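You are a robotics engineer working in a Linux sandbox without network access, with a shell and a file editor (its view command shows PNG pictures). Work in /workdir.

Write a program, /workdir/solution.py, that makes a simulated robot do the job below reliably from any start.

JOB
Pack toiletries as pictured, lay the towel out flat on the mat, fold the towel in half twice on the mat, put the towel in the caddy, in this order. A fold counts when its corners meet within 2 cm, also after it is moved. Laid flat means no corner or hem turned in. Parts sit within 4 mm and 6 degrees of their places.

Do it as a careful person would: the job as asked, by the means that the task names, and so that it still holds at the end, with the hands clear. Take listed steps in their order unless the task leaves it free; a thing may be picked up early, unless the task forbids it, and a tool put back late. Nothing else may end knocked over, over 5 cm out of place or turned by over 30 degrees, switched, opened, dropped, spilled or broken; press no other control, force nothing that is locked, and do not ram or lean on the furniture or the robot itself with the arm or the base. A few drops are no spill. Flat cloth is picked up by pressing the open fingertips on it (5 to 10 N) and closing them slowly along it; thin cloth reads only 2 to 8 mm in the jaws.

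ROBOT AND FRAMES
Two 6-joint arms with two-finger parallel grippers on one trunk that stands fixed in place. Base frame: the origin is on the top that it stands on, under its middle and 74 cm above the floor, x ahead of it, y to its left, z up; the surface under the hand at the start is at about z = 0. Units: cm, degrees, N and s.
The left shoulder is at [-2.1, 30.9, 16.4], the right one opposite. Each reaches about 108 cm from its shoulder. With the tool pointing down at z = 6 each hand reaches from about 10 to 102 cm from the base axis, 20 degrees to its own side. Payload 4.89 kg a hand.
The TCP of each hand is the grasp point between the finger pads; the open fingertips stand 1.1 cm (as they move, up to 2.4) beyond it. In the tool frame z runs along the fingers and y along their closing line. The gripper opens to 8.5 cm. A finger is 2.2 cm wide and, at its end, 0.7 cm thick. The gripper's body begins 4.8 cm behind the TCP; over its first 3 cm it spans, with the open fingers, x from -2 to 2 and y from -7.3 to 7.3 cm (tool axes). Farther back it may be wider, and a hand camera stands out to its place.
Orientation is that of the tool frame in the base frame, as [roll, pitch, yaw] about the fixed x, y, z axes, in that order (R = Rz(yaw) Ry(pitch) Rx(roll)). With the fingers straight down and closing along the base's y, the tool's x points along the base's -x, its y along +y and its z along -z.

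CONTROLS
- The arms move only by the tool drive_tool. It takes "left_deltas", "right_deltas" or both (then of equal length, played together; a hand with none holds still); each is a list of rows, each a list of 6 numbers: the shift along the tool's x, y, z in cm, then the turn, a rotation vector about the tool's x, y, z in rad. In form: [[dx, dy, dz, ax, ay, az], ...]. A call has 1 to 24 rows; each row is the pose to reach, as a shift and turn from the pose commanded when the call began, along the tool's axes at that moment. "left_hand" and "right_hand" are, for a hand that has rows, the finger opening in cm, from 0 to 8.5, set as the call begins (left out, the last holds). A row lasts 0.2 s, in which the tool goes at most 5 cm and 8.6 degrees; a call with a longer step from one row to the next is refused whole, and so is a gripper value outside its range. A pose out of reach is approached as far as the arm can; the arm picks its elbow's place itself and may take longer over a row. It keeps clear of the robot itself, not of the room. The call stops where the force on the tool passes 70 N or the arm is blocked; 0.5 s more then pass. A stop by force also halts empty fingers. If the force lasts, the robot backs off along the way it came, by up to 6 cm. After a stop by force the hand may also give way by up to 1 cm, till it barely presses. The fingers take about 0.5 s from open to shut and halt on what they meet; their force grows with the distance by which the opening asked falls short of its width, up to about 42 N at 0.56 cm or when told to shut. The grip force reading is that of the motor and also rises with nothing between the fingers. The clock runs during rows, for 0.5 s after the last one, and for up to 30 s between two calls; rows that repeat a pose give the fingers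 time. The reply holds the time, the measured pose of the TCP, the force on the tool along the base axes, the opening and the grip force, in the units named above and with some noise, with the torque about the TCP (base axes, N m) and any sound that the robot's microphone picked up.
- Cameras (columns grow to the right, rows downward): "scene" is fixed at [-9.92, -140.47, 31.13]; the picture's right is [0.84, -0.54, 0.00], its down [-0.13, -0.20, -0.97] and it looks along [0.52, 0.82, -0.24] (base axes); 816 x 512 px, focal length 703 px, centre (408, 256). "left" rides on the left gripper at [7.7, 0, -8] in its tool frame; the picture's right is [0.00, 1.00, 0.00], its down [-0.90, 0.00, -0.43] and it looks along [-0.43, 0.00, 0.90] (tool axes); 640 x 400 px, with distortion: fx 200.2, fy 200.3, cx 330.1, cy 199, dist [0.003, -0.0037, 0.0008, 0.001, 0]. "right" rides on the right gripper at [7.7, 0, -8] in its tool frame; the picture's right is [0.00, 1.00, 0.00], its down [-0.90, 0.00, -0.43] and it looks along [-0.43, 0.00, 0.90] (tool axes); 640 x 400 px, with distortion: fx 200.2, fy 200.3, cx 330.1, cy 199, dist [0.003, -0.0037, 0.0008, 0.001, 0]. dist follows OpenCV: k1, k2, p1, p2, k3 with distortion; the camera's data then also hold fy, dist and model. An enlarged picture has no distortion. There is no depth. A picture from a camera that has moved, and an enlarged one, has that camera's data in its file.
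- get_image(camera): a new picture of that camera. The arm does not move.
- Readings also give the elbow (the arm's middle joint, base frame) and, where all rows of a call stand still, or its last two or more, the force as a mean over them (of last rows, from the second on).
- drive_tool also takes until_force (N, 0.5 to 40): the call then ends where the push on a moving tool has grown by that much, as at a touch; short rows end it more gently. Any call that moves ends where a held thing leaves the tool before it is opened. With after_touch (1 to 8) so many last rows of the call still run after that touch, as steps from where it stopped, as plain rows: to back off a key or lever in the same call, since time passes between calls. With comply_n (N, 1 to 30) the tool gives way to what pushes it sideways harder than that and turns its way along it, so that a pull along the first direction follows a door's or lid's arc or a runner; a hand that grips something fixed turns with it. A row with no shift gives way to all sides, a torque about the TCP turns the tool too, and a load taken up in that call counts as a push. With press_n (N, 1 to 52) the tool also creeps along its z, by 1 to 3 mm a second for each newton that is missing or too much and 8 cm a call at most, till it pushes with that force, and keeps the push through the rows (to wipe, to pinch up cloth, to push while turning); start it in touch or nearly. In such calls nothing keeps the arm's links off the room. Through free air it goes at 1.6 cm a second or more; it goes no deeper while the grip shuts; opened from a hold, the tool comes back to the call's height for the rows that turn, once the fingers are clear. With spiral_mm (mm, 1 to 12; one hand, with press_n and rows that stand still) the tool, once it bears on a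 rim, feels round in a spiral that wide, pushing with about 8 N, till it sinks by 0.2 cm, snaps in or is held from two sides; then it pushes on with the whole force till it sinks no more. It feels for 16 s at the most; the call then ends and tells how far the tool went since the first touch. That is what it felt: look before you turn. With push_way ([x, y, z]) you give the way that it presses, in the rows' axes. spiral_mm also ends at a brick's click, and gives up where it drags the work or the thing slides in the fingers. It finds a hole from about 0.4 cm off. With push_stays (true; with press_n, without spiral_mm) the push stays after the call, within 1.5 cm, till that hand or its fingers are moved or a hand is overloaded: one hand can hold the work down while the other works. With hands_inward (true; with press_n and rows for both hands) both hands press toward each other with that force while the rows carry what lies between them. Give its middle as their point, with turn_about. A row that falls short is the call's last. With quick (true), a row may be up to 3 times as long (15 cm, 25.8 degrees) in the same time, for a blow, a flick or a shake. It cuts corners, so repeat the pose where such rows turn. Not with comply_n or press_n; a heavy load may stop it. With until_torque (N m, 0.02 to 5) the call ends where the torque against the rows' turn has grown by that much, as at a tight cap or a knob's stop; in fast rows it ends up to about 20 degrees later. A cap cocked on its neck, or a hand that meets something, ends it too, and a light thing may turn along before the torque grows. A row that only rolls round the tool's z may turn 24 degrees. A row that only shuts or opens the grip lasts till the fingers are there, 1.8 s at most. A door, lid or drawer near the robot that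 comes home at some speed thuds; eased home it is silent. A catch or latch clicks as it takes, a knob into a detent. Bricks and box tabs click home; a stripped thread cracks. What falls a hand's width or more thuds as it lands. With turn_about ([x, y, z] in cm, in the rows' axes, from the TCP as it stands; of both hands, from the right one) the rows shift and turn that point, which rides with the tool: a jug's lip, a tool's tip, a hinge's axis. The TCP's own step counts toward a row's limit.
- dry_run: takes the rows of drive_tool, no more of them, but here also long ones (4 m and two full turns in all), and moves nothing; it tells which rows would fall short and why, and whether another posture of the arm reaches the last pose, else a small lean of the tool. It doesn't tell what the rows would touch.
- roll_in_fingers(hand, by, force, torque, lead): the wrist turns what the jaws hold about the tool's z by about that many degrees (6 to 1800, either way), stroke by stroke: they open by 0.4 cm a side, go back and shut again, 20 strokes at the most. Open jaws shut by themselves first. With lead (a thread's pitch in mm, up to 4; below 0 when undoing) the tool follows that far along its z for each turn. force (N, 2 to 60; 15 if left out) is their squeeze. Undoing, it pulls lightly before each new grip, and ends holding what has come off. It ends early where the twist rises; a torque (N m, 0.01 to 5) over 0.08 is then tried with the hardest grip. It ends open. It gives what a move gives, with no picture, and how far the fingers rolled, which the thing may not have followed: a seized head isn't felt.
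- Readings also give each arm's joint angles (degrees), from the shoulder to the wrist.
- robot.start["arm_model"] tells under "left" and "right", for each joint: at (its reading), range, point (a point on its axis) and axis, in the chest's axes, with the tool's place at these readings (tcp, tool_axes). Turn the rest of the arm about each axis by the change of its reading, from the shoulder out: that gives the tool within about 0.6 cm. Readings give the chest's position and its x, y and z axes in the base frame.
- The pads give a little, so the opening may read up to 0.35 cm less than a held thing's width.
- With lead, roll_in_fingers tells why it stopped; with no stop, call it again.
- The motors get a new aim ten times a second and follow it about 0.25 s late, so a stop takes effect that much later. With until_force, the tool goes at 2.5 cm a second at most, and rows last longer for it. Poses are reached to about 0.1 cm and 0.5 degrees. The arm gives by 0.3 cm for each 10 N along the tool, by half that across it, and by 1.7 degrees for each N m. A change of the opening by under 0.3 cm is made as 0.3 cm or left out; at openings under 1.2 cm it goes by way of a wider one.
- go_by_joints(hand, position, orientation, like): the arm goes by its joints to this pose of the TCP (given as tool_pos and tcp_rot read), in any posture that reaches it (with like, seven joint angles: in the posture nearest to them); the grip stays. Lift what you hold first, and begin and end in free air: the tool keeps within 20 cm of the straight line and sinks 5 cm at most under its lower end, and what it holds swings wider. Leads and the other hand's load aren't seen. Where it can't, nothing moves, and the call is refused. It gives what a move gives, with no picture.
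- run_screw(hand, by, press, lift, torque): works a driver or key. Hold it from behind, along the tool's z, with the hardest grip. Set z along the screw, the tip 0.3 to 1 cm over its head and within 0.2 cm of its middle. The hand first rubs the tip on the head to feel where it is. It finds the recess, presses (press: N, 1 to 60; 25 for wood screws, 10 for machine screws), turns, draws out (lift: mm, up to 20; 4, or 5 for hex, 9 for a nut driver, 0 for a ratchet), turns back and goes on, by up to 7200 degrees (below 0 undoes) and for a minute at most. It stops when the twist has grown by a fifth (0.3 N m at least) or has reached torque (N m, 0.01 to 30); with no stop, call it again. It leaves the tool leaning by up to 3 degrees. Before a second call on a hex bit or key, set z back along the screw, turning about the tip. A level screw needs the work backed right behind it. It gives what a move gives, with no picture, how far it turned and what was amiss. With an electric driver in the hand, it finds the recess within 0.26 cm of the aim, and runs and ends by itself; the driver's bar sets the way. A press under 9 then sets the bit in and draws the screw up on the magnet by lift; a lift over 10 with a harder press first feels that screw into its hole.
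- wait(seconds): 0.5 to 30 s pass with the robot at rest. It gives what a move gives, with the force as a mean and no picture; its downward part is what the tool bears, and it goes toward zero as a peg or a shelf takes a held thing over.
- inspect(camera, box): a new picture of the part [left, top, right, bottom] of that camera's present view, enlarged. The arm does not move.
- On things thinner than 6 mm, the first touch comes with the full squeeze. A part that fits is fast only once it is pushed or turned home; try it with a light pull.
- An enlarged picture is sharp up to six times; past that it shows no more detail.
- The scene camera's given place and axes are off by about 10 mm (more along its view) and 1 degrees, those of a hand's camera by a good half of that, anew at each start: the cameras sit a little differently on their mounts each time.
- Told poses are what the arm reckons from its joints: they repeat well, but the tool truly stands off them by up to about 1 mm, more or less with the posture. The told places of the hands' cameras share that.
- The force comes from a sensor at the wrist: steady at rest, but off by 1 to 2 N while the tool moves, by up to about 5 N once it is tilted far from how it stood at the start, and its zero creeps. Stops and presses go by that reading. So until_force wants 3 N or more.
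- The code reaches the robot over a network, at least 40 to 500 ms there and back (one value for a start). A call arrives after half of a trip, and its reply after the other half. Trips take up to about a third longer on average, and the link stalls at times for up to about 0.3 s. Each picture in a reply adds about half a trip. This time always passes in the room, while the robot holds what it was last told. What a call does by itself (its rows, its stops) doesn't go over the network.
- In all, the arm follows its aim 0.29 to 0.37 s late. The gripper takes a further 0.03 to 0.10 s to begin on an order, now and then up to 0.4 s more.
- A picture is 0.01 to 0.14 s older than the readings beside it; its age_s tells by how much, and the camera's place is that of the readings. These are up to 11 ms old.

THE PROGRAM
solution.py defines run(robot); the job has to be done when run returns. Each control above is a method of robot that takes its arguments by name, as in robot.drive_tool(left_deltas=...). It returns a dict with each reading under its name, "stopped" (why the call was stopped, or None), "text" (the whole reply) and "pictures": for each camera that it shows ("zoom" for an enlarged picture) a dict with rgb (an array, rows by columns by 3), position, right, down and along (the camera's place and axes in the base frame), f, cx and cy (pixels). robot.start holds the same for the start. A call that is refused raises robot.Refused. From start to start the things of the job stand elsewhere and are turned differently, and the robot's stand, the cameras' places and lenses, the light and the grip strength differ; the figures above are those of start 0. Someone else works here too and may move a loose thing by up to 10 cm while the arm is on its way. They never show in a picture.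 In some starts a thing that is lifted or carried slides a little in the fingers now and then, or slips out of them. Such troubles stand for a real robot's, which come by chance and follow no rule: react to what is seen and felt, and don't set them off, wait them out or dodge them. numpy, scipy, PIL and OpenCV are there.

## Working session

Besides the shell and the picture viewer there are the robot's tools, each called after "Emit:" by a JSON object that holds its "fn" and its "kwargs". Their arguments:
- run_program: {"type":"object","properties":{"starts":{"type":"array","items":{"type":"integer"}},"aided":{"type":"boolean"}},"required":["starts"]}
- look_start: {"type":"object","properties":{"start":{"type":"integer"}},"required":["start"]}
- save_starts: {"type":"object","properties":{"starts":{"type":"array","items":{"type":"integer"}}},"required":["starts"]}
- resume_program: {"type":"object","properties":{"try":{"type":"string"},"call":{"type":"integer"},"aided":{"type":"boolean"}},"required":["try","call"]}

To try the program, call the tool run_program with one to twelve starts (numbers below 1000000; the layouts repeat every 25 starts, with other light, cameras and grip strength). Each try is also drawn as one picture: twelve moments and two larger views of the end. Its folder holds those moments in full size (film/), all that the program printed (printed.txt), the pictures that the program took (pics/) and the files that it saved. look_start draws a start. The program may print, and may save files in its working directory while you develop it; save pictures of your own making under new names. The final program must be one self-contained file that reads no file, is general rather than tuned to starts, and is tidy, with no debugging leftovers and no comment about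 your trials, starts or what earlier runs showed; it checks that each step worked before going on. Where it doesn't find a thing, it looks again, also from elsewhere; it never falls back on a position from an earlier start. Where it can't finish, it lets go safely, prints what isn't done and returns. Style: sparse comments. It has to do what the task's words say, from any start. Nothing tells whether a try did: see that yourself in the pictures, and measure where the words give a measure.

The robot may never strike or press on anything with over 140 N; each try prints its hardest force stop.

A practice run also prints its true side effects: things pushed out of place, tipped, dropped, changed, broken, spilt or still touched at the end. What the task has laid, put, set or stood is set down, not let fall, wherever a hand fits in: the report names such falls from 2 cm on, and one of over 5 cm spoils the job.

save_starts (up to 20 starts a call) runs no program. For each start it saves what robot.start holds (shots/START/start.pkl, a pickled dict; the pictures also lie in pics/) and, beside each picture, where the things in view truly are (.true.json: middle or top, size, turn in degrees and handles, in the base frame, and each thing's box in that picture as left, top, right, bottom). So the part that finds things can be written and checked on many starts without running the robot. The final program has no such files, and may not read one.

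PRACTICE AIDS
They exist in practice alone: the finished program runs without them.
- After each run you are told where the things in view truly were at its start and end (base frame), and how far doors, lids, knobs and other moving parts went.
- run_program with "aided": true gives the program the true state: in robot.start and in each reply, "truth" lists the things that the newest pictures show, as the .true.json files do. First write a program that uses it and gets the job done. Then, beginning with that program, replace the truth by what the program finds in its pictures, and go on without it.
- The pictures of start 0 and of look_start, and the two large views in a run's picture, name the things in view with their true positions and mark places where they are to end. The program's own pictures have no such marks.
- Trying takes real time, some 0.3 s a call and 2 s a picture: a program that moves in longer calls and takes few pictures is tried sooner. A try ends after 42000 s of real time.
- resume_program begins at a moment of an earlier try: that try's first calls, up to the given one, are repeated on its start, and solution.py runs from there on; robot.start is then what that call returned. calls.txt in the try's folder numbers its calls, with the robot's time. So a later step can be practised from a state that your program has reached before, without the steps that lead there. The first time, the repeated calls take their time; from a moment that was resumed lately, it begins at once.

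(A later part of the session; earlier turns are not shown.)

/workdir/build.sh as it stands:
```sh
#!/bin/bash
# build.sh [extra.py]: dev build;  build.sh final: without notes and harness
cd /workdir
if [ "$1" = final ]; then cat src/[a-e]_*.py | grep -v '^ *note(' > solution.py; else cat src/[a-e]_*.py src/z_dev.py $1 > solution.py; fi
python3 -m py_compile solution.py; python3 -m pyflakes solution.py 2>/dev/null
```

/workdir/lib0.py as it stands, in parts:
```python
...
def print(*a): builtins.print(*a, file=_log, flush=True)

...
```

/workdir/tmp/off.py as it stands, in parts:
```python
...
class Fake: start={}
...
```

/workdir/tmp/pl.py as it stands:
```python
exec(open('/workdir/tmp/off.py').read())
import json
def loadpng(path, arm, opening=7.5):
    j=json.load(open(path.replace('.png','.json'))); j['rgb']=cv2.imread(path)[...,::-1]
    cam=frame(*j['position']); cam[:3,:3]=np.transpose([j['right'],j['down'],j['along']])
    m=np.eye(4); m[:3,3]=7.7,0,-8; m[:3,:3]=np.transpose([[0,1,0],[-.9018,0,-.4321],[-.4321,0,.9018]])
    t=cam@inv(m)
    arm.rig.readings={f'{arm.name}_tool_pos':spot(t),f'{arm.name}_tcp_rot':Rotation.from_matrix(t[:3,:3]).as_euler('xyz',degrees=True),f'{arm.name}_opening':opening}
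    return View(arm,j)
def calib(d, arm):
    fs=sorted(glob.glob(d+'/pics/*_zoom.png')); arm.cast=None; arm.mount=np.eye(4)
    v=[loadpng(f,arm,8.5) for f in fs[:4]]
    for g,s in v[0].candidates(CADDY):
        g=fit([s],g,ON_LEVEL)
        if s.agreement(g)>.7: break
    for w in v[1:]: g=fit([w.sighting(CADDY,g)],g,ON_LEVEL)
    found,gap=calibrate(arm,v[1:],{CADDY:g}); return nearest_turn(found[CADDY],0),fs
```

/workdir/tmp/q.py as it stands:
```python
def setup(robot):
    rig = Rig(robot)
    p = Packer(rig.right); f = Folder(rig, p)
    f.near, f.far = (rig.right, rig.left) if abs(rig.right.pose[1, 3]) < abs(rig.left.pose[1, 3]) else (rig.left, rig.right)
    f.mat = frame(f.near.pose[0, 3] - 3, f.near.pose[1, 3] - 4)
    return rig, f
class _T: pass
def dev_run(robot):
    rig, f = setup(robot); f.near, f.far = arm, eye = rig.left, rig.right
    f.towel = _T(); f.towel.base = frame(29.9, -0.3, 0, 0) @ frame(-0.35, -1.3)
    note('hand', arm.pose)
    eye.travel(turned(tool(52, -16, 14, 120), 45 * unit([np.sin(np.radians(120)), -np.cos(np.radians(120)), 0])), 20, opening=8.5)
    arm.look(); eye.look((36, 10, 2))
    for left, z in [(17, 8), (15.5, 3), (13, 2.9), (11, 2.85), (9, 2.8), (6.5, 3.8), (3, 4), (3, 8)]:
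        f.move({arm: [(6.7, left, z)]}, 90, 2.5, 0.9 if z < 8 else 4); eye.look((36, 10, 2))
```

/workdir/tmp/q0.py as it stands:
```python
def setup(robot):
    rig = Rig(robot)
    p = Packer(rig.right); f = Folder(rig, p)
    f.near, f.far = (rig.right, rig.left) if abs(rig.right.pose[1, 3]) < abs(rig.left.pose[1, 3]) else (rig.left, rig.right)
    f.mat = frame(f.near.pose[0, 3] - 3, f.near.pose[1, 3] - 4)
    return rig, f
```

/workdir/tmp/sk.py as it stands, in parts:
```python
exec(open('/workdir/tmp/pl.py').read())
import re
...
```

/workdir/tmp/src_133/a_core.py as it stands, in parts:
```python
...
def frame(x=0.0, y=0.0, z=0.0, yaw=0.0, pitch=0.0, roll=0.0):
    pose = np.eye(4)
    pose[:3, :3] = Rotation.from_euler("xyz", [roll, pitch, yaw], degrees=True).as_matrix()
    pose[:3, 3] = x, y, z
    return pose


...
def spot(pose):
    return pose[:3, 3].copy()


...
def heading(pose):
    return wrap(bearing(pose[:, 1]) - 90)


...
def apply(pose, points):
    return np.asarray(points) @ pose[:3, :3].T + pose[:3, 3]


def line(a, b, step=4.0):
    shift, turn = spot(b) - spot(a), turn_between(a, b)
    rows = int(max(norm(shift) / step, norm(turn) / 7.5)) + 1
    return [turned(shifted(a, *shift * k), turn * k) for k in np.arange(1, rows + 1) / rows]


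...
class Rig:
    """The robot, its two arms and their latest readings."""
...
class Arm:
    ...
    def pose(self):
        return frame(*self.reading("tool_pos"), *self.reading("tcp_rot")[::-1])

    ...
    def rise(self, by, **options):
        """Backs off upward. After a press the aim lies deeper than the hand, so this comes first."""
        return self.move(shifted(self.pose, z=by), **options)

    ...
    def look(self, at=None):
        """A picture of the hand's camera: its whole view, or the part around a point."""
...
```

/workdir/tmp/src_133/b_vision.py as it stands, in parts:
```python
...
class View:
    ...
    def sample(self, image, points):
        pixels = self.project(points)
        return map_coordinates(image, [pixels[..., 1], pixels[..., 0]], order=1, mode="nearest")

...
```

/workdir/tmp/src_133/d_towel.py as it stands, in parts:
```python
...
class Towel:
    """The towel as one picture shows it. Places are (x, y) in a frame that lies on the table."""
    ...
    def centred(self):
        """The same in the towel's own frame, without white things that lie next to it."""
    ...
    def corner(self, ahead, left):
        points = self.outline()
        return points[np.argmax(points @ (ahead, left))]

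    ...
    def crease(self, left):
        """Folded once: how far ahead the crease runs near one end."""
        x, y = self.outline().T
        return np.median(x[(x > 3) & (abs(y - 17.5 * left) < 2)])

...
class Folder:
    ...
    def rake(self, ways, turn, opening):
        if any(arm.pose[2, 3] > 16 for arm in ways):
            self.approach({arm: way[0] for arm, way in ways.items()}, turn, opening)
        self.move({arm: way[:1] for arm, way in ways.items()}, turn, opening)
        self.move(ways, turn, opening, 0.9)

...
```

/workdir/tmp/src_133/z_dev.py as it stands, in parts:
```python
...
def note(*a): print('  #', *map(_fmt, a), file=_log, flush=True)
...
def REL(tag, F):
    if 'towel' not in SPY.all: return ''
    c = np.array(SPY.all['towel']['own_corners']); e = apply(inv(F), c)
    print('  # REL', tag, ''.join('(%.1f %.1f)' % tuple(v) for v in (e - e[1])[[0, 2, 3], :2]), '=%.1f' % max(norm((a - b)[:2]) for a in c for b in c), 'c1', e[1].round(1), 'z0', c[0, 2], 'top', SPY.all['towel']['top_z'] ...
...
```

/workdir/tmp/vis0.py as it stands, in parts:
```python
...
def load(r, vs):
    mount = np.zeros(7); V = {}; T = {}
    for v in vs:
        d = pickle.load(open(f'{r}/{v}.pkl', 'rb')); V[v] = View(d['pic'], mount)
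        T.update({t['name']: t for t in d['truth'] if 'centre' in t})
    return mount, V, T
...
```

View /workdir/tmp/m.jpg

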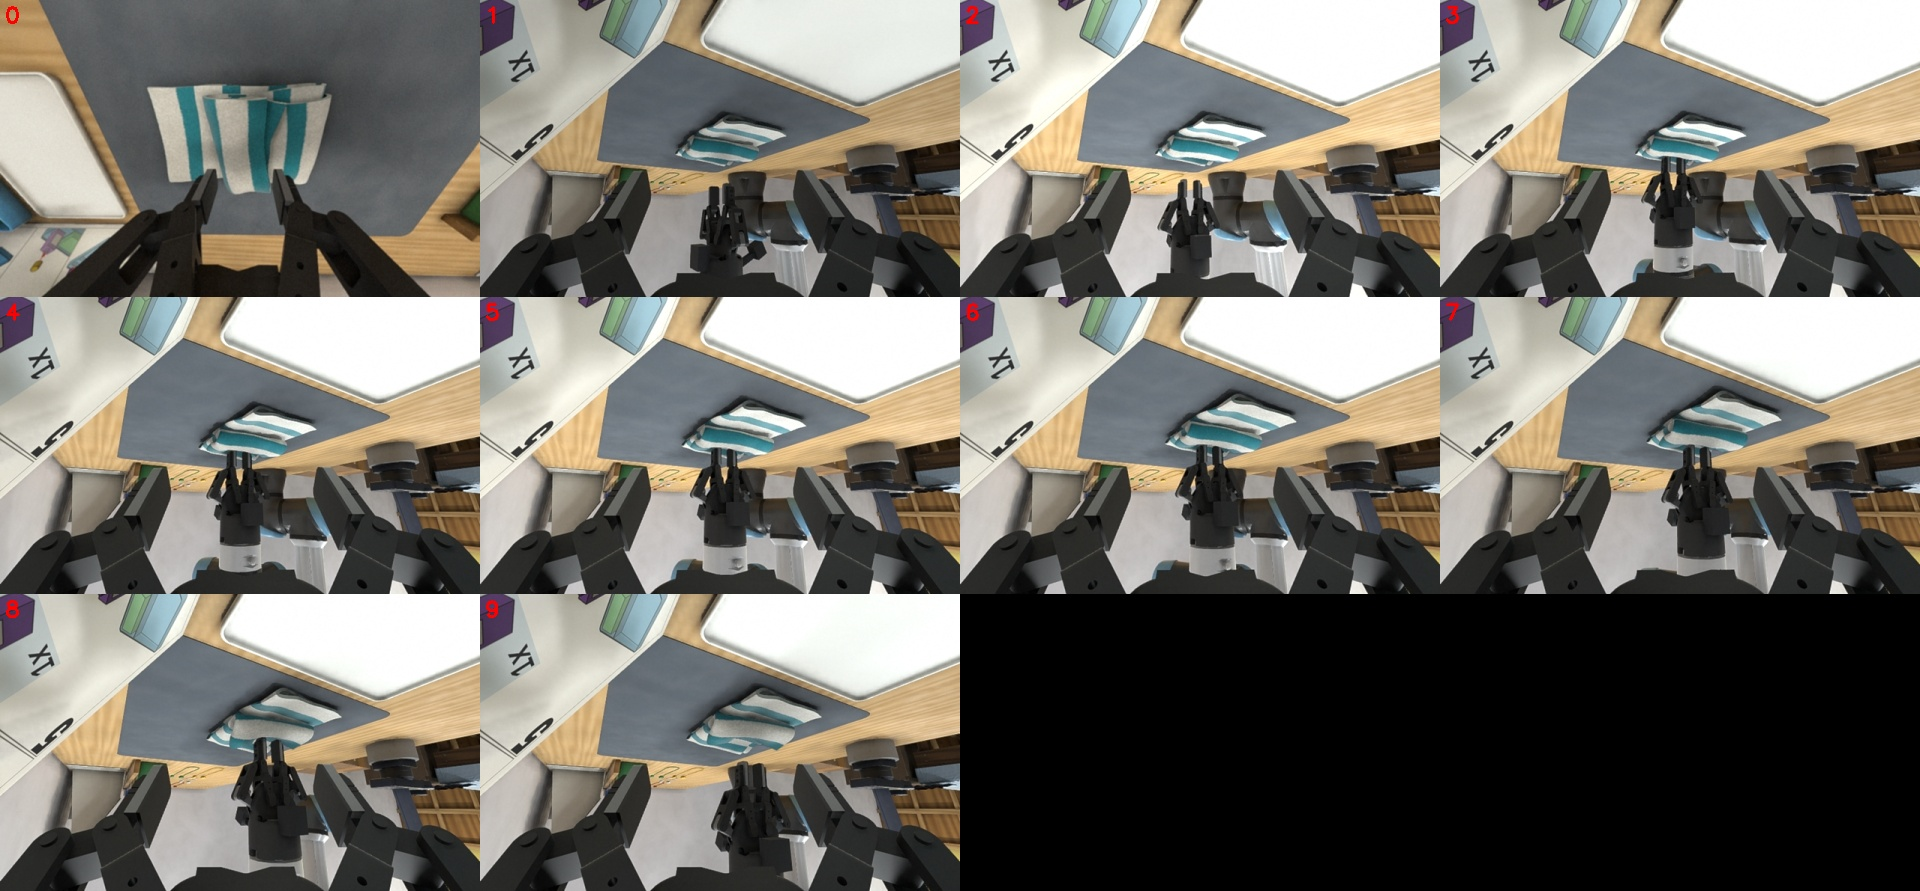

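```bash
cd /workdir && cat > tmp/rel.py <<'EOF'
import sys,glob,re,ast,numpy as np
np.set_printoptions(precision=1,suppress=True,sign=' ',floatmode='fixed')
for r in sys.argv[1:]:
  for d in sorted(glob.glob(f'runs/{r}_*')):
    L=open(d+'/log.txt').read().split('\n')
    e=[i for i,l in enumerate(L) if 'STAGE twice' in l]
    if not e: continue
    e=e[0]; g=[i for i,l in enumerate(L[:e]) if re.match(r'\d+ let_go',l)]
    if not g: continue
    g=g[-1]
    def C(i):
        for l in L[i::-1]:
            if l.startswith('      = towel'): return np.array(ast.literal_eval(l[l.index('[['):l.index(']]')+2])), float(l[l.index(']]')+2:].split()[0])
    P=lambda l: np.array(ast.literal_eval(re.search(r'p=(\[.*?\])',l).group(1)))
    hand=P([l for l in L[:g] if re.match(r'\d+ bring_over',l)][-1])
    k=[i for i in range(g,e) if re.match(r'\d+ rake',L[i])]
    if C(g) is None: continue
    held,_=C(g-1); rel,top=C(k[0]); end,t2=C(e); s=P(L[k[0]])
    print(d[5:].replace('start',''),'hand %.1f start %.1f'%(hand[1]-rel[1,1],s[1]-rel[1,1]),'held',(held[0]-hand)[1].round(1),'rel c0',rel[0]-rel[1]*(1,1,0),'c3',rel[3]-rel[1]*(1,1,0),'drag %.1f'%(end[1,1]-rel[1,1]),'end',(end[0]-end[1])[:2],(end[3]-end[2])[:2],t2)
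EOF
python3 tmp/rel.py 106 107 113 119 121 137
```

```text
106_300 hand 11.8 start 16.4 held 1.9 rel c0 [  0.1  13.8   2.9] c3 [-0.2 12.9  3.9] drag 0.0 end [-0.4  0.2] [ 0.3 -0.7] 3.6
106_302 hand 10.2 start 16.6 held 3.4 rel c0 [-0.7 11.1  3.1] c3 [-0.7  8.7  5.3] drag 0.0 end [-0.6  0.1] [ 0.3 -0.6] 3.3
106_304 hand 8.8 start 15.1 held 3.8 rel c0 [ 0.2 -0.2  2.2] c3 [ 0.3 -1.1  1.5] drag 0.0 end [ 0.2 -0.2] [ 0.3 -0.2] 3.0
106_305 hand 9.8 start 16.0 held 4.4 rel c0 [-0.5  0.1  2.2] c3 [-0.1 -0.9  1.6] drag 0.0 end [-0.5  0.1] [ 0.0 -0.4] 3.3
106_306 hand 8.1 start 16.1 held 3.9 rel c0 [-0.3  9.7  3.1] c3 [-0.4  7.7  5.6] drag 0.0 end [-0.3  0.2] [ 0.1  0.0] 3.4
106_307 hand 9.8 start 16.2 held 3.6 rel c0 [-0.4  0.0  2.1] c3 [-0.1 -0.8  1.6] drag 0.0 end [-0.4  0.0] [ 0.0 -0.3] 3.2
106_309 hand 9.8 start 17.1 held 4.7 rel c0 [-1.2 11.4  2.9] c3 [-1.0 11.2  4.0] drag 0.0 end [ 0.0  1.0] [ 1.7 -1.2] 4.1
106_310 hand 10.1 start 16.3 held 3.3 rel c0 [-0.2 12.5  2.9] c3 [-0.7 10.9  4.1] drag 0.0 end [-0.6  0.1] [ 0.1 -0.4] 3.2
106_311 hand 9.6 start 16.3 held 3.6 rel c0 [-0.2 11.0  3.2] c3 [ 0.1 -0.9  1.5] drag 0.0 end [-0.2  0.2] [ 0.2 -0.6] 3.3
106_312 hand 10.2 start 16.0 held 3.8 rel c0 [-0.7  9.6  4.1] c3 [-0.6  7.1  5.7] drag 0.0 end [-0.2  0.1] [ 0.3 -0.4] 3.4
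106_314 hand 10.3 start 16.2 held 3.1 rel c0 [-1.1 11.8  3.0] c3 [-1.3  9.7  4.9] drag 0.0 end [-1.5  0.4] [-0.7 -0.1] 3.6
106_315 hand 10.1 start 16.2 held 3.4 rel c0 [-1.4 10.4  3.5] c3 [-1.4  7.5  5.1] drag 0.0 end [-0.9 -0.1] [-0.4 -0.2] 3.4
107_305 hand 9.8 start 16.0 held 4.2 rel c0 [-0.3 11.4  3.2] c3 [-0.2  9.3  5.3] drag 0.0 end [-0.5  0.4] [ 0.6 -0.2] 3.4
107_309 hand 10.1 start 16.3 held 3.7 rel c0 [-0.4  0.3  2.1] c3 [ 0.2 -0.8  1.5] drag 0.0 end [-0.4  0.3] [ 0.3 -0.4] 3.3
107_313 hand 8.5 start 16.1 held 3.3 rel c0 [-0.7 10.8  3.1] c3 [-0.9  8.7  5.3] drag 0.0 end [-1.1  0.4] [-0.5 -0.3] 3.5
107_314 hand 7.8 start 16.0 held 3.6 rel c0 [ 0.0  0.5  2.3] c3 [-0.1 -1.0  1.5] drag 0.0 end [ 0.0  0.5] [-0.1 -0.2] 3.2
107_316 hand 10.4 start 16.3 held 4.6 rel c0 [-0.4  0.1  2.1] c3 [ 0.1 -0.9  1.5] drag 0.0 end [-0.4  0.1] [ 0.3 -0.7] 3.4
107_317 hand 10.5 start 16.5 held 4.1 rel c0 [-0.4 11.3  3.4] c3 [ 0.1  9.8  5.0] drag -0.1 end [-0.2  0.4] [ 1.0 -0.2] 3.5
107_318 hand 8.0 start 16.2 held 4.4 rel c0 [-0.2 11.5  3.1] c3 [-0.6  7.4  5.3] drag 0.0 end [-0.6  0.4] [ 0.0 -0.6] 3.9
107_320 hand 9.8 start 16.3 held 2.7 rel c0 [ 0.4  0.1  2.2] c3 [ 0.2 -0.8  1.6] drag 0.0 end [ 0.4  0.1] [ 1.0 -0.2] 3.4
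107_321 hand 9.4 start 16.5 held 4.2 rel c0 [-0.1 11.9  3.0] c3 [-0.4  8.4  5.8] drag 0.0 end [-1.1  0.4] [-0.3 -0.2] 3.4
107_322 hand 9.3 start 16.1 held 2.1 rel c0 [-0.3 12.0  3.0] c3 [-0.7 11.2  4.9] drag 0.0 end [-1.0  0.6] [-0.8 -0.3] 3.5
107_323 hand 8.9 start 15.2 held 4.1 rel c0 [  0.8  10.5   3.2] c3 [-0.3 -1.1  1.5] drag 0.0 end [-0.4 -0.1] [-0.2 -0.1] 3.1
107_324 hand 8.4 start 16.5 held 3.7 rel c0 [-1.0 10.0  2.9] c3 [-1.2  8.7  5.9] drag 0.0 end [-0.7  0.6] [ 0.5 -0.5] 3.8
113_300 hand 8.3 start 16.2 held 3.0 rel c0 [-0.3  0.5  2.3] c3 [ 0.5 -1.2  1.5] drag 0.0 end [-0.3  0.5] [ 0.8 -0.6] 3.9
113_302 hand 7.7 start 16.1 held 4.1 rel c0 [-0.1  0.1  2.2] c3 [ 0.3 -0.9  1.5] drag 0.0 end [-0.1  0.1] [ 0.7 -0.1] 3.6
113_310 hand 8.4 start 16.1 held 3.2 rel c0 [ 0.0  9.8  2.9] c3 [-0.1  8.4  5.5] drag 0.0 end [ 0.0  0.4] [ 0.6 -0.2] 3.3
113_311 hand 11.6 start 16.1 held -1.3 rel c0 [-0.2 10.8  2.8] c3 [-0.7 14.0  4.9] drag -2.1 end [ 0.3 -0.2] [ 0.5 -0.8] 3.4
113_317 hand 10.8 start 16.4 held 0.5 rel c0 [-0.5 13.2  2.9] c3 [-0.8 11.7  3.5] drag 0.0 end [-0.2  0.1] [-0.3 -0.2] 3.2
113_318 hand 8.2 start 16.3 held 4.4 rel c0 [-0.3 11.0  3.2] c3 [-0.4  6.4  5.5] drag 0.0 end [-0.4  0.5] [ 0.5 -0.6] 4.0
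113_321 hand 8.5 start 16.5 held 3.1 rel c0 [-0.5 10.3  2.9] c3 [-0.6  9.2  5.4] drag 0.0 end [-0.3  0.8] [ 0.4  0.0] 3.5
113_322 hand 9.5 start 16.1 held 1.8 rel c0 [-0.6  7.7  3.4] c3 [-0.3  7.1  5.6] drag 0.0 end [ 0.6  0.8] [ 1.3 -0.3] 3.9
113_405 hand 10.0 start 16.2 held 2.6 rel c0 [ 0.3  0.1  2.3] c3 [ 0.6 -0.7  1.7] drag 0.0 end [ 0.3  0.1] [ 1.2 -0.1] 3.2
113_406 hand 8.2 start 16.0 held 3.6 rel c0 [-0.1  9.6  3.2] c3 [-0.2  7.1  6.0] drag 0.0 end [ 0.1  0.0] [ 0.3 -0.3] 3.5
113_410 hand 8.1 start 16.0 held 3.9 rel c0 [ 0.3  9.6  3.0] c3 [ 0.2  7.2  5.8] drag 0.0 end [ 0.8  0.0] [ 1.0 -0.2] 3.7
119_300 hand 11.6 start 16.2 held 3.6 rel c0 [-1.5 13.5  2.7] c3 [-1.4 11.8  3.7] drag -2.8 end [  2.3  11.9] [ 0.5 -0.3] 6.3
119_302 hand 8.6 start 16.4 held 3.1 rel c0 [-0.4 11.4  2.9] c3 [-0.6  9.6  4.7] drag 0.0 end [-0.1  0.4] [ 0.6 -0.7] 4.0
119_319 hand 10.4 start 16.1 held 3.2 rel c0 [ 0.2  0.4  2.2] c3 [ 0.9 -0.7  1.6] drag 0.0 end [ 0.2  0.4] [ 1.5 -0.4] 3.5
119_322 hand 9.9 start 16.0 held 3.6 rel c0 [-0.9 12.2  2.9] c3 [-0.7 10.3  4.0] drag 0.0 end [-0.2 -0.2] [ 0.7 -0.4] 3.4
121_301 hand 10.4 start 16.6 held 3.6 rel c0 [ 0.1  0.2  2.2] c3 [ 0.5 -0.7  1.6] drag 0.0 end [ 0.1  0.2] [ 0.6 -0.4] 3.3
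121_304 hand 10.0 start 16.0 held 4.6 rel c0 [-0.7  0.5  2.2] c3 [-0.3 -0.8  1.6] drag 0.0 end [-0.7  0.5] [-0.3 -0.5] 3.3
121_307 hand 9.9 start 15.9 held 0.7 rel c0 [  0.7  11.7   2.8] c3 [  0.4  10.6   4.4] drag 0.0 end [ 0.5  0.1] [ 0.7 -0.4] 3.2
121_308 hand 10.9 start 16.5 held 2.1 rel c0 [-0.1 -0.2  2.3] c3 [ 0.4 -0.9  1.9] drag 0.0 end [-0.1 -0.2] [ 0.3 -0.2] 3.2
121_312 hand 8.0 start 15.8 held 3.5 rel c0 [-0.1  9.4  3.0] c3 [ 0.0  7.3  5.5] drag 0.0 end [ 0.5  0.0] [ 0.9 -0.8] 3.3
121_313 hand 9.8 start 15.6 held 3.4 rel c0 [  0.4  11.4   3.0] c3 [-0.1  8.3  5.0] drag 0.0 end [-0.1 -0.1] [ 0.2 -0.1] 3.1
121_315 hand 8.5 start 16.2 held 3.1 rel c0 [-0.4  0.9  2.2] c3 [ 0.1 -0.9  1.6] drag 0.0 end [-0.4  0.9] [ 0.0 -0.2] 3.2
121_316 hand 9.8 start 16.3 held 3.9 rel c0 [ 0.3  0.2  2.2] c3 [ 0.8 -1.1  1.5] drag 0.0 end [ 0.3  0.2] [ 0.9 -0.8] 3.3
121_319 hand 8.7 start 16.3 held 3.2 rel c0 [ 1.1  0.4  2.4] c3 [ 0.9 -0.7  1.9] drag 0.0 end [ 1.1  0.4] [ 1.2 -0.3] 3.4
121_323 hand 7.5 start 15.8 held 4.0 rel c0 [-0.7  9.5  3.4] c3 [-0.8  5.1  6.0] drag 0.0 end [-1.0  0.3] [-0.4 -0.3] 3.6
121_324 hand 11.9 start 16.6 held 4.4 rel c0 [-0.1 14.3  2.9] c3 [-0.5 13.0  3.6] drag 0.0 end [-0.9  0.4] [ 0.2 -0.4] 3.7
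137_616 hand 10.9 start 15.6 held 5.1 rel c0 [  0.6  13.8   2.9] c3 [  0.3  11.9   3.9] drag 0.0 end [ 0.0 -0.5] [ 0.7 -0.6] 3.3
```

```bash
cd /workdir && cat > tmp/q2.py <<'EOF'
class _T: pass
def dev_run(robot):
    rig, f = setup(robot)
    f.near, f.far = arm, eye = (rig.left, rig.right) if rig.left.pose[2, 3] < 20 else (rig.right, rig.left)
    arm.look(); c = np.array(SPY.all['towel']['own_corners'])
    f.towel = _T(); f.towel.base = frame(arm.pose[0, 3] - 6.8, min(c[1, 1], c[2, 1]) - 0.3, 0, heading(arm.pose))
    hand = apply(inv(f.towel.base), spot(arm.pose)); note('hand', hand); REL('before', f.towel.base)
    land = max(15.5, hand[1] + 5.5)
    stroke = [(land + 1.5, 8), (land, 3), (9, 2.8), (6.5, 3.8), (3, 4), (3, 8)]
    f.rake({arm: [(hand[0] - .1, left, z) for left, z in stroke]}, 90, 2.5)
    arm.rise(8); arm.look(); REL('after', f.towel.base)
EOF
cat tmp/q0.py tmp/q2.py > tmp/q.py; ./build.sh tmp/q.py; for d in 119_start300 113_start311 121_start324 106_start300; do echo $d $(grep -B200 -m1 "STAGE twice" runs/$d/log.txt | grep " lift " | tail -1 | cut -c1-12) $(wc -l < runs/$d/calls.txt) $(grep -E "^[0-9]+ " runs/$d/log.txt | tail -1 | cut -c1-12); done
```

```text
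119_start300 101 lift r t 133 132 stow r t
113_start311 76 lift r t= 82 81 overview
121_start324 192 lift r t 200 200 rise l t
106_start300 172 lift r t 211 211 rise l t
```

Emit:
{"fn": "resume_program", "kwargs": {"try": "133_start616", "call": 187, "aided": true}}

```text
start 616: the program ran to its end; ended at 376 s after 6 calls; force stops 0; side effects: none; picture: runs/139_start616/film.png
truly, at the start (base frame, cm): caddy middle [36.0, -41.6, 1.6], turned -90.0 degrees; soap dish middle [31.5, -18.5, 1.3], turned -90.0 degrees; pink soap middle [40.0, -18.5, 1.6], turned -85.0 degrees; travel shampoo middle [46.0, -26.6, 5.1], turned 0.0 degrees; soap dish lid middle [48.3, -18.5, 1.5], turned -90.0 degrees; shampoo cap middle [35.0, -26.6, 1.3], turned 90.0 degrees; towel middle [38.4, 29.2, 0.4], its own corners [[26.7, 53.2, 0.3], [22.6, 9.3, 0.4], [50.0, 5.8, 0.4], [53.2, 49.7, 0.9]], 100% lying open; mat top [38.5, 17.0, 0.2], turned -90.0 degrees; caddy top [31.3, -41.6, 0.4], turned -90.0 degrees; caddy leaflet middle [64.6, -32.0, 13.3], turned -90.0 degrees; white toiletry tray middle [40.0, -21.0, 0.6], turned -90.0 degrees
truly, at the end (base frame, cm): caddy middle [36.0, -41.6, 1.6], turned -90.0 degrees; soap dish middle [48.8, -37.9, 1.3], turned -90.0 degrees; travel shampoo middle [48.7, -47.5, 5.1], turned -90.0 degrees; soap dish lid middle [48.8, -37.9, 2.6], turned -90.0 degrees; shampoo cap middle [48.7, -47.5, 9.5], turned 89.0 degrees; towel middle [36.3, 9.6, 1.4], its own corners [[30.7, -1.1, 2.2], [29.8, -0.2, 0.5], [29.2, -0.8, 1.4], [31.8, -2.0, 1.4]], 28% lying open; mat top [38.5, 17.0, 0.2], turned -90.0 degrees; caddy top [31.3, -41.6, 0.4], turned -90.0 degrees; white toiletry tray middle [40.0,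 -21.0, 0.6], turned -90.0 degrees; caddy leaflet middle [64.6, -32.0, 13.3], turned -90.0 degrees
```

```bash
cd /workdir && python3 - <<'EOF'
import cv2,glob,numpy as np
a=['runs/133_start616/pics/%d_zoom.png'%n for n in (214,219)]+[sorted(glob.glob('runs/139_start616/pics/*zoom.png'))[-1]]
g=sorted(glob.glob('runs/137_start616/pics/*zoom.png')); b=[g[-5],g[-2],sorted(glob.glob('runs/139_start616/pics/*zoom.png'))[-2]]
def crop(f):
    im=cv2.imread(f); h,w=im.shape[:2]; return cv2.resize(im[int(.18*h):int(.8*h),int(.24*w):int(.84*w)],(630,410))
cv2.imwrite('tmp/m.jpg',np.vstack([np.hstack([crop(f) for f in r]) for r in (a,b)]))
EOF
```

```text
(no output)
```

View /workdir/tmp/m.jpg

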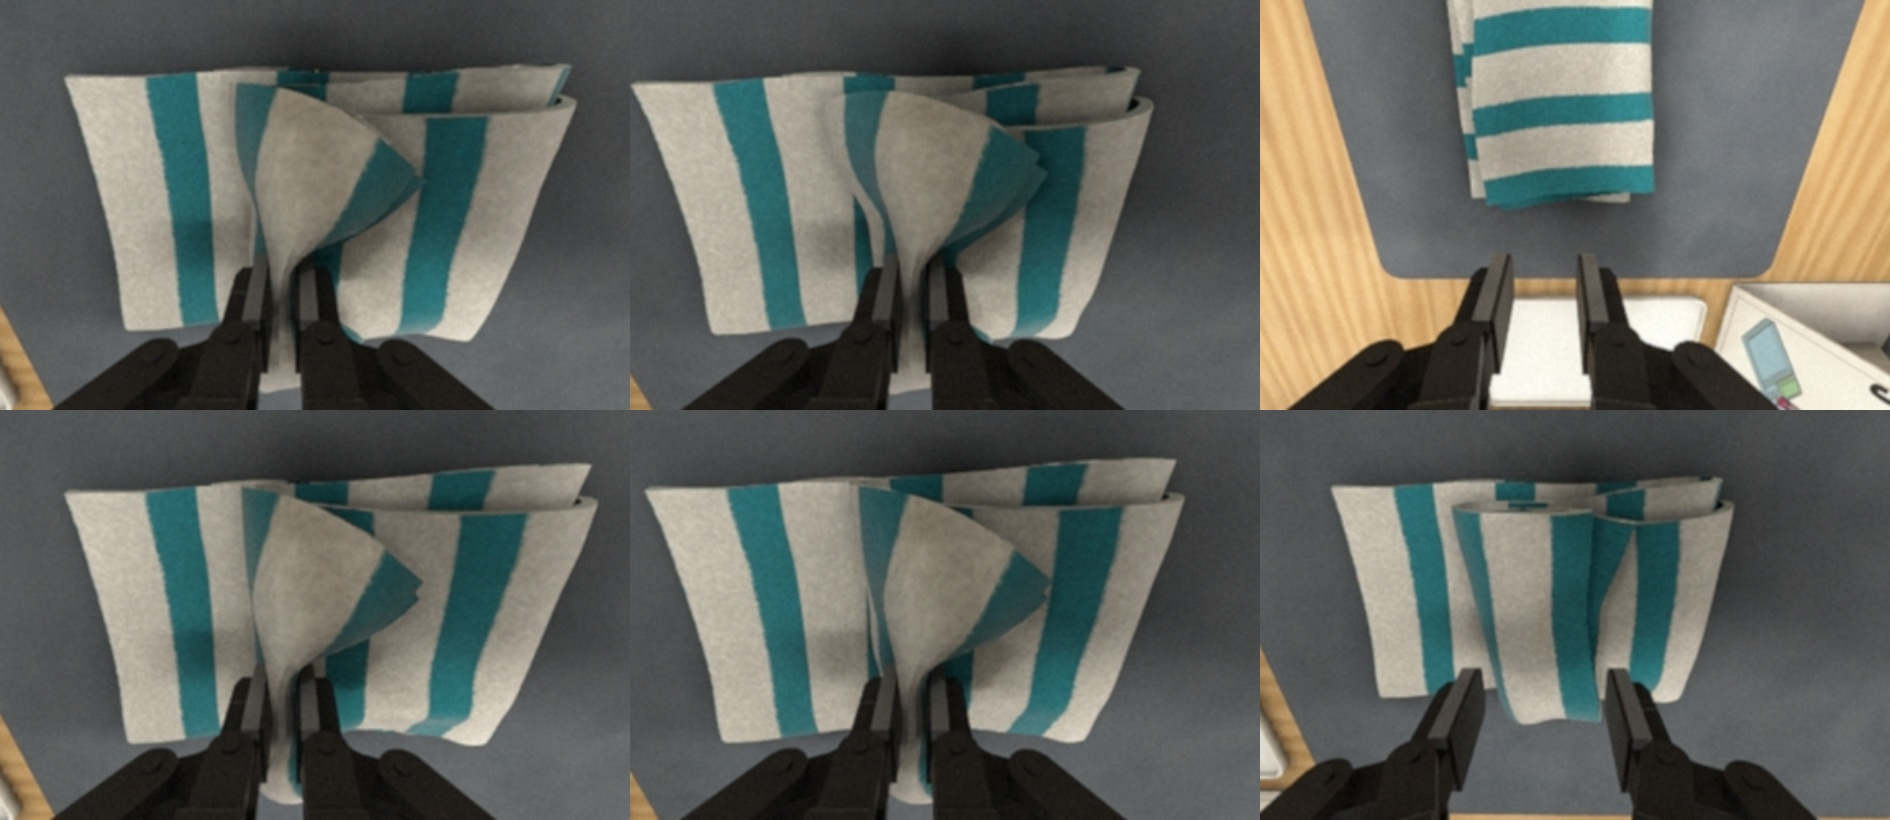

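```bash
cd /workdir && cat > tmp/hd.py <<'EOF'
exec(open('/workdir/tmp/pl.py').read())
import re,ast
rig=Rig(Fake()); out=[]
def rect(t,z):
    c=t.corner(-1,-1); g=np.stack(np.meshgrid(np.arange(-4,17,.05),np.arange(-2,26,.05),[z],indexing='ij'),-1)[:,:,0]+(*c,0)
    p=apply(t.base,g)
    return dict(rgb=np.stack([t.view.sample(t.view.rgb[...,k],p) for k in (2,1,0)],-1).astype(np.uint8),area=t.view.sample(t.area,p),teal=t.view.sample(t.stripes,p))
for d in sorted(sum([glob.glob(f'runs/{r}_*') for r in (101,102,103,105,106,107,113,119,121,137)],[])):
    L=open(d+'/log.txt').read().split('\n')
    e=[i for i,l in enumerate(L) if 'STAGE twice' in l]
    if not e or not any('= towel' in l for l in L): continue
    e=e[0]
    try:
        mat=[frame(*map(float,l[l.index('[')+1:l.index(']')].split())) for l in L if l.startswith('  # mat [')][-1]
        ws=[l for l in L[:e] if re.match(r'w\d+',l)]
        ov=[w for w in ws if 'overview' in w][-2]; last=ws[-2]
        if 'aim' not in last: continue
        arm=rig.left if last.endswith('l') else rig.right
        t0=Towel(load(f'{d}/{ov}.pkl',arm),mat).centred(); c0=apply(inv(t0.base),t0.view.T['towel']['own_corners'])
        t=Towel(load(f'{d}/{last}.pkl',arm),t0.base,t0.level); seen=apply(inv(t0.base),spot(arm.pose))
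        hand=apply(inv(t0.base),ast.literal_eval(re.search(r'p=(\[.*?\])',[l for l in L[:e] if re.match(r'\d+ bring_over',l)][-1]).group(1)))
        end=apply(inv(t0.base),load(f'{d}/{ws[-1]}.pkl',arm).T['towel']['own_corners'])
    except Exception as x: print(d,repr(x)); continue
    out.append(dict(name=d[5:].replace('start',''),r=rect(t,2.8),corner=t.corner(-1,-1),seen=seen,hand=hand,end=end,once=c0,creases=(t0.crease(-1),t0.crease(0),t0.crease(1)),corners=t0.corners))
d='runs/133_start616'; arm=rig.left
ref=load(sorted(glob.glob('runs/137_start616/w*aim_l.pkl'))[-1],arm)
t0=Towel(loadpng(d+'/pics/206_zoom.png',arm,8.5),frame(38.5,17)).centred()
t=Towel(loadpng(d+'/pics/219_zoom.png',arm,.9),t0.base,t0.level)
out.append(dict(name='616',r=rect(t,2.8),corner=t.corner(-1,-1),seen=apply(inv(t0.base),spot(arm.pose)),hand=apply(inv(t0.base),[36.24,10.92,7.5]),end=apply(inv(t0.base),[[30.7,-1.1,2.2],[29.8,-0.2,0.5],[29.2,-0.8,1.4],[31.8,-2.0,1.4]]),once=out[-1]['once'],creases=(t0.crease(-1),t0.crease(0),t0.crease(1)),corners=t0.corners))
pickle.dump(out,open('tmp/hd.pkl','wb')); print(len(out))
o=[s for s in out if abs(s['end'][0]-s['end'][1])[1]<4]
for s in o: s['k']=(s['end'][0]+s['end'][3]-s['end'][1]-s['end'][2])[0]/2-(s['hand']-s['seen'])[0]
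o.sort(key=lambda s:s['k']); ims=[]
for s in o[:6]+o[len(o)//2:len(o)//2+2]+o[-8:]:
    im=cv2.resize(s['r']['rgb'],None,fx=.8,fy=.8); e=s['end']
    cv2.putText(im,'%s %.1f %.1f'%(s['name'],(e[0]-e[1])[0],(e[3]-e[2])[0]),(2,14),0,.5,(0,0,255),1); cv2.line(im,(0,64),(500,64),(0,0,255),1); ims.append(im)
cv2.imwrite('tmp/m.jpg',np.vstack([np.hstack(ims[i:i+4]) for i in range(0,len(ims),4)]))
EOF
python3 tmp/hd.py
```

```text
72
```

View /workdir/tmp/m.jpg

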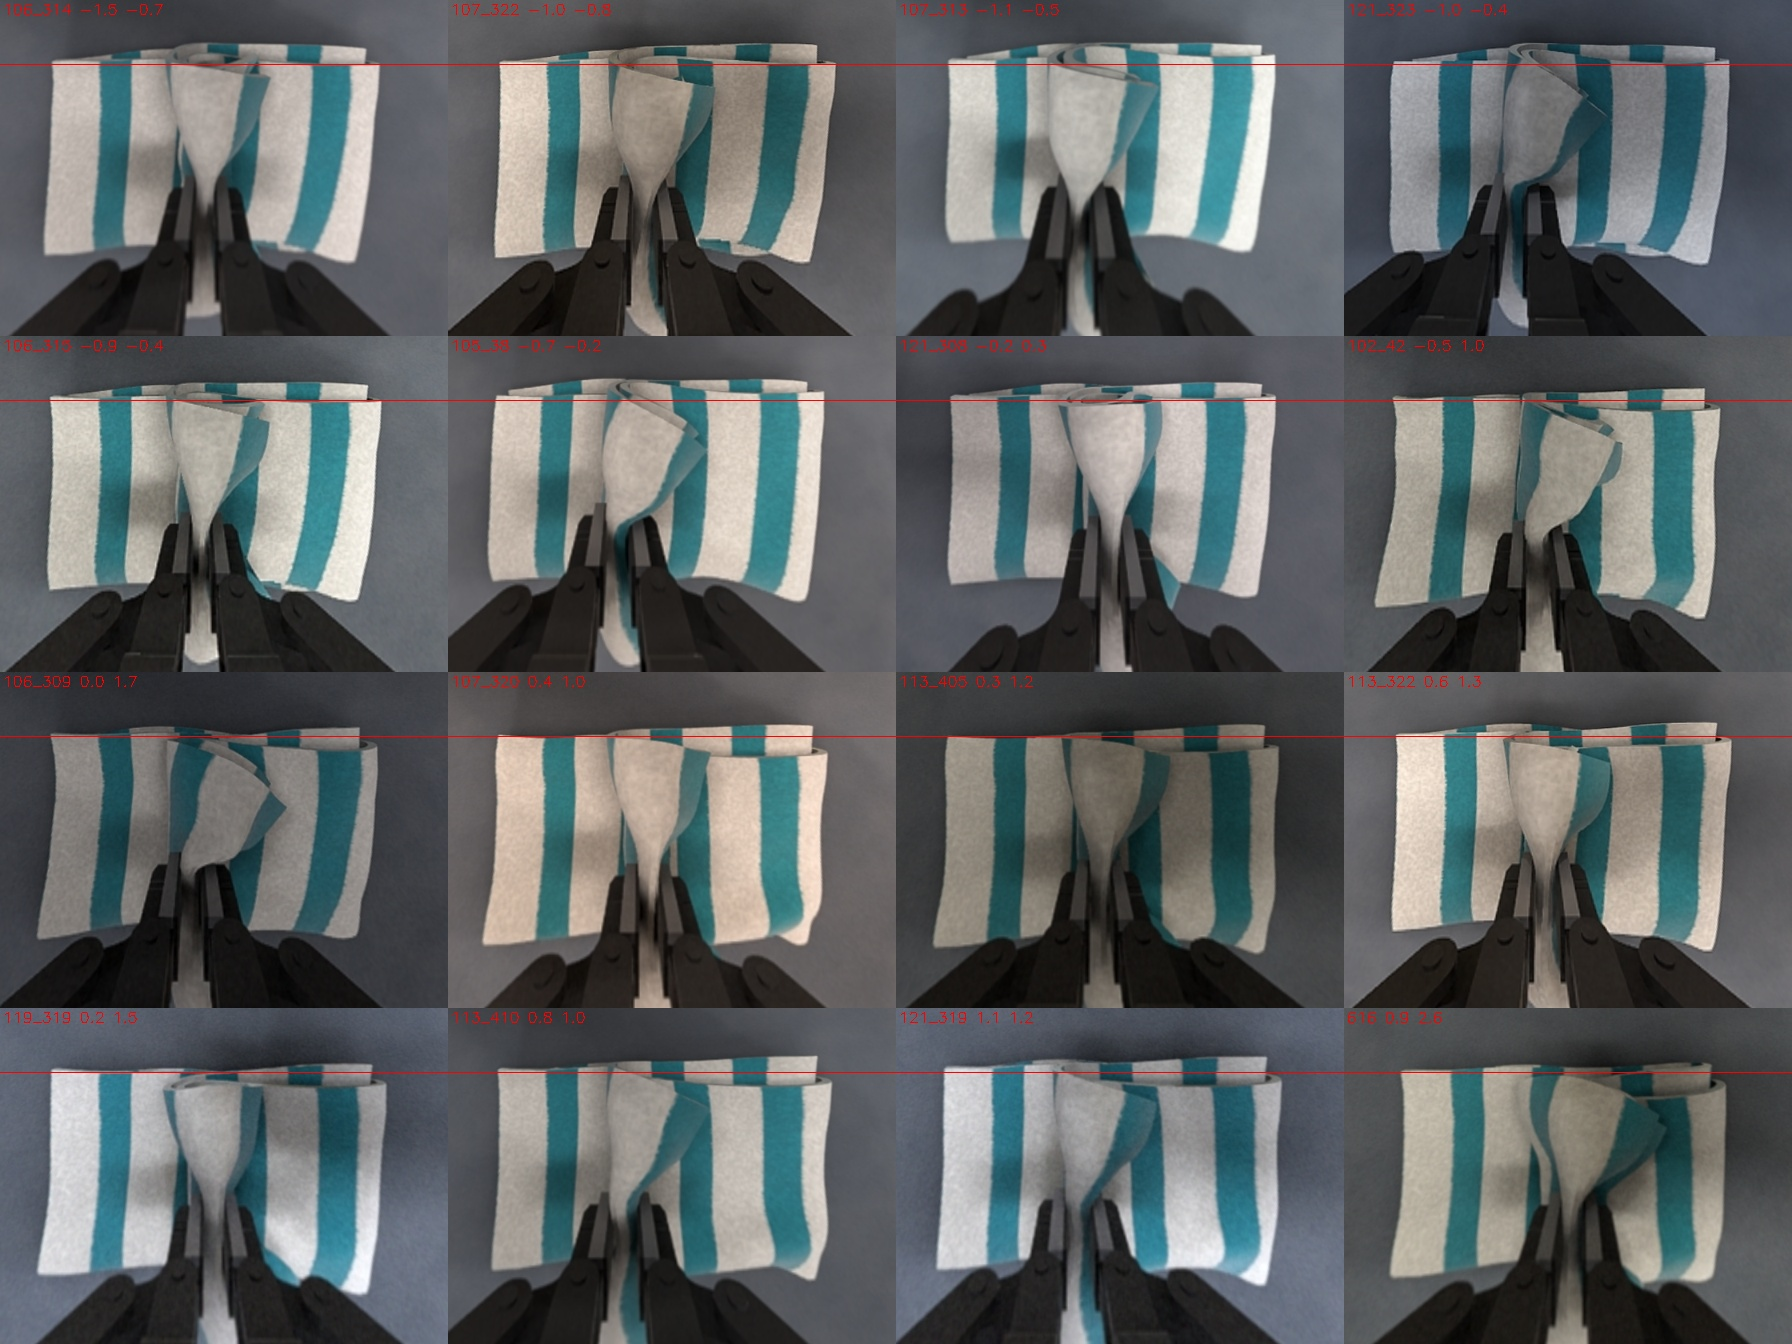

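```bash
cd /workdir && cat > tmp/hd2.py <<'EOF'
import pickle,numpy as np,cv2
np.set_printoptions(precision=2,suppress=True,linewidth=200)
o=[s for s in pickle.load(open('tmp/hd.pkl','rb')) if abs(s['end'][0]-s['end'][1])[1]<4]
X=np.arange(-4,17,.05);Y=np.arange(-2,26,.05); R=[]
for s in o:
    t,a=s['r']['teal'],s['r']['area']; rows=[120,140,160]
    tt=(t[rows].sum(0)>1)[::-1]; hi=len(Y)-1-np.argmax(tt); lo=len(Y)-1-np.argmax(tt[:-1]>tt[1:])
    col=t[:140,(lo+3*hi)//4-2:(lo+3*hi)//4+3].mean(1)>.5
    edge=X[140-np.argmin(col[::-1])]
    near=lambda y: X[np.argmax(a[:,int((y+2)/.05)])]
    far=lambda y: X[len(X)-1-np.argmax(a[::-1,int((y+2)/.05)])]
    cr=lambda x: Y[len(Y)-1-np.argmax(a[int((x+4)/.05),::-1])]
    e=s['end']; d=(s['hand']-s['seen'])[0]
    R.append([edge,near(Y[lo]),near(12),cr(11)-cr(2),far(Y[lo]+1),(s['seen'][0]-s['corner'][0]),s['seen'][1]-s['corner'][1],d,(e[0]-e[1])[0],(e[3]-e[2])[0],(e[3]-e[1])[0],(e[0]-e[1])[1],(e[3]-e[2])[1],(e[3]-e[0])[1]])
R=np.array(R); N='edge nearS near12 obl far handx handy d c01 c32 c31 y01 y32 y30'.split()
print(len(R)); print(N); print(R.mean(0)); print(R.std(0)); print(np.corrcoef(R.T)[8:,:8]); print(R[-1]); print(R[-2])
for tgt in (8,9):
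  for cols in ([0],[0,5],[0,1],[0,2],[0,3],[0,4],[0,3,5],[0,4,5],[0,1,2,3,4,5,6,7]):
    A=np.c_[R[:,cols],np.ones(len(R))]; w=np.linalg.lstsq(A,R[:,tgt],rcond=None)[0]; r=R[:,tgt]-A@w
    print(N[tgt],[N[c] for c in cols],w,'sd %.2f max %.2f'%(r.std(),abs(r).max()))
im=np.full((500,700,3),255,np.uint8)
for r in R:
    for k,c in ((8,(255,0,0)),(9,(0,0,255))): cv2.circle(im,(int(250+r[0]*250),int(320-r[k]*110)),3,c,-1)
cv2.line(im,(0,320),(700,320),0);cv2.line(im,(250,0),(250,500),0);cv2.line(im,(500,0),(500,500),(200,200,200));cv2.line(im,(0,210),(700,210),(200,200,200)); cv2.imwrite('tmp/m.jpg',im)
EOF
python3 tmp/hd2.py
```

```text
71
['edge', 'nearS', 'near12', 'obl', 'far', 'handx', 'handy', 'd', 'c01', 'c32', 'c31', 'y01', 'y32', 'y30']
[ 0.43 -1.02 -0.83 -0.83 12.02  6.59 10.2   0.02 -0.26  0.39  0.23  0.24 -0.39 -1.15]
[0.38 0.23 0.33 0.25 0.53 0.25 0.96 0.1  0.47 0.57 0.47 0.31 0.25 0.29]
[[ 0.61  0.4   0.5   0.57 -0.18  0.41  0.09 -0.13]
 [ 0.71  0.81  0.83  0.47 -0.09  0.6   0.23 -0.05]
 [ 0.43  0.65  0.69  0.39 -0.13  0.26  0.06 -0.08]
 [-0.23 -0.03  0.02 -0.32  0.39 -0.13 -0.43  0.13]
 [-0.25 -0.39 -0.39  0.27  0.22 -0.09 -0.33 -0.02]
 [ 0.19  0.   -0.    0.47 -0.23  0.26  0.48 -0.06]]
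[ 1.7  -0.35 -0.2  -0.4  10.4   6.85 12.54 -0.    0.91  2.61  2.01 -0.89 -1.18 -0.89]
[ 0.55 -0.95 -0.6  -0.7  11.4   6.89 11.9   0.03  0.    0.7   0.11 -0.5  -0.6  -0.7 ]
c01 ['edge'] [ 0.75 -0.58] sd 0.38 max 1.04
c01 ['edge', 'handx'] [ 0.88 -0.25  1.03] sd 0.37 max 1.03
c01 ['edge', 'nearS'] [ 0.71  0.12 -0.44] sd 0.38 max 1.04
c01 ['edge', 'near12'] [ 0.6   0.35 -0.23] sd 0.36 max 1.00
c01 ['edge', 'obl'] [0.55 0.72 0.11] sd 0.34 max 0.90
c01 ['edge', 'far'] [ 0.74 -0.11  0.8 ] sd 0.37 max 1.05
c01 ['edge', 'obl', 'handx'] [ 0.67  0.72 -0.23  1.59] sd 0.34 max 0.90
c01 ['edge', 'far', 'handx'] [ 0.86 -0.11 -0.24  2.34] sd 0.37 max 1.01
c01 ['edge', 'nearS', 'near12', 'obl', 'far', 'handx', 'handy', 'd'] [ 0.86 -1.7   1.57  0.63 -0.14 -0.75 -0.08 -0.73  6.95] sd 0.26 max 0.75
c32 ['edge'] [ 1.05 -0.05] sd 0.40 max 0.87
c32 ['edge', 'handx'] [ 0.9   0.29 -1.93] sd 0.40 max 0.99
c32 ['edge', 'nearS'] [0.52 1.51 1.72] sd 0.29 max 0.79
c32 ['edge', 'near12'] [0.56 1.09 1.06] sd 0.26 max 0.81
c32 ['edge', 'obl'] [0.92 0.45 0.37] sd 0.39 max 1.03
c32 ['edge', 'far'] [ 1.05 -0.03  0.29] sd 0.40 max 0.85
c32 ['edge', 'obl', 'handx'] [ 0.77  0.45  0.31 -1.58] sd 0.39 max 0.96
c32 ['edge', 'far', 'handx'] [ 0.9  -0.03  0.3  -1.58] sd 0.40 max 0.95
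c32 ['edge', 'nearS', 'near12', 'obl', 'far', 'handx', 'handy', 'd'] [ 0.6   0.2   1.13  0.33 -0.16 -0.34 -0.08  0.24  6.56] sd 0.23 max 0.65
```

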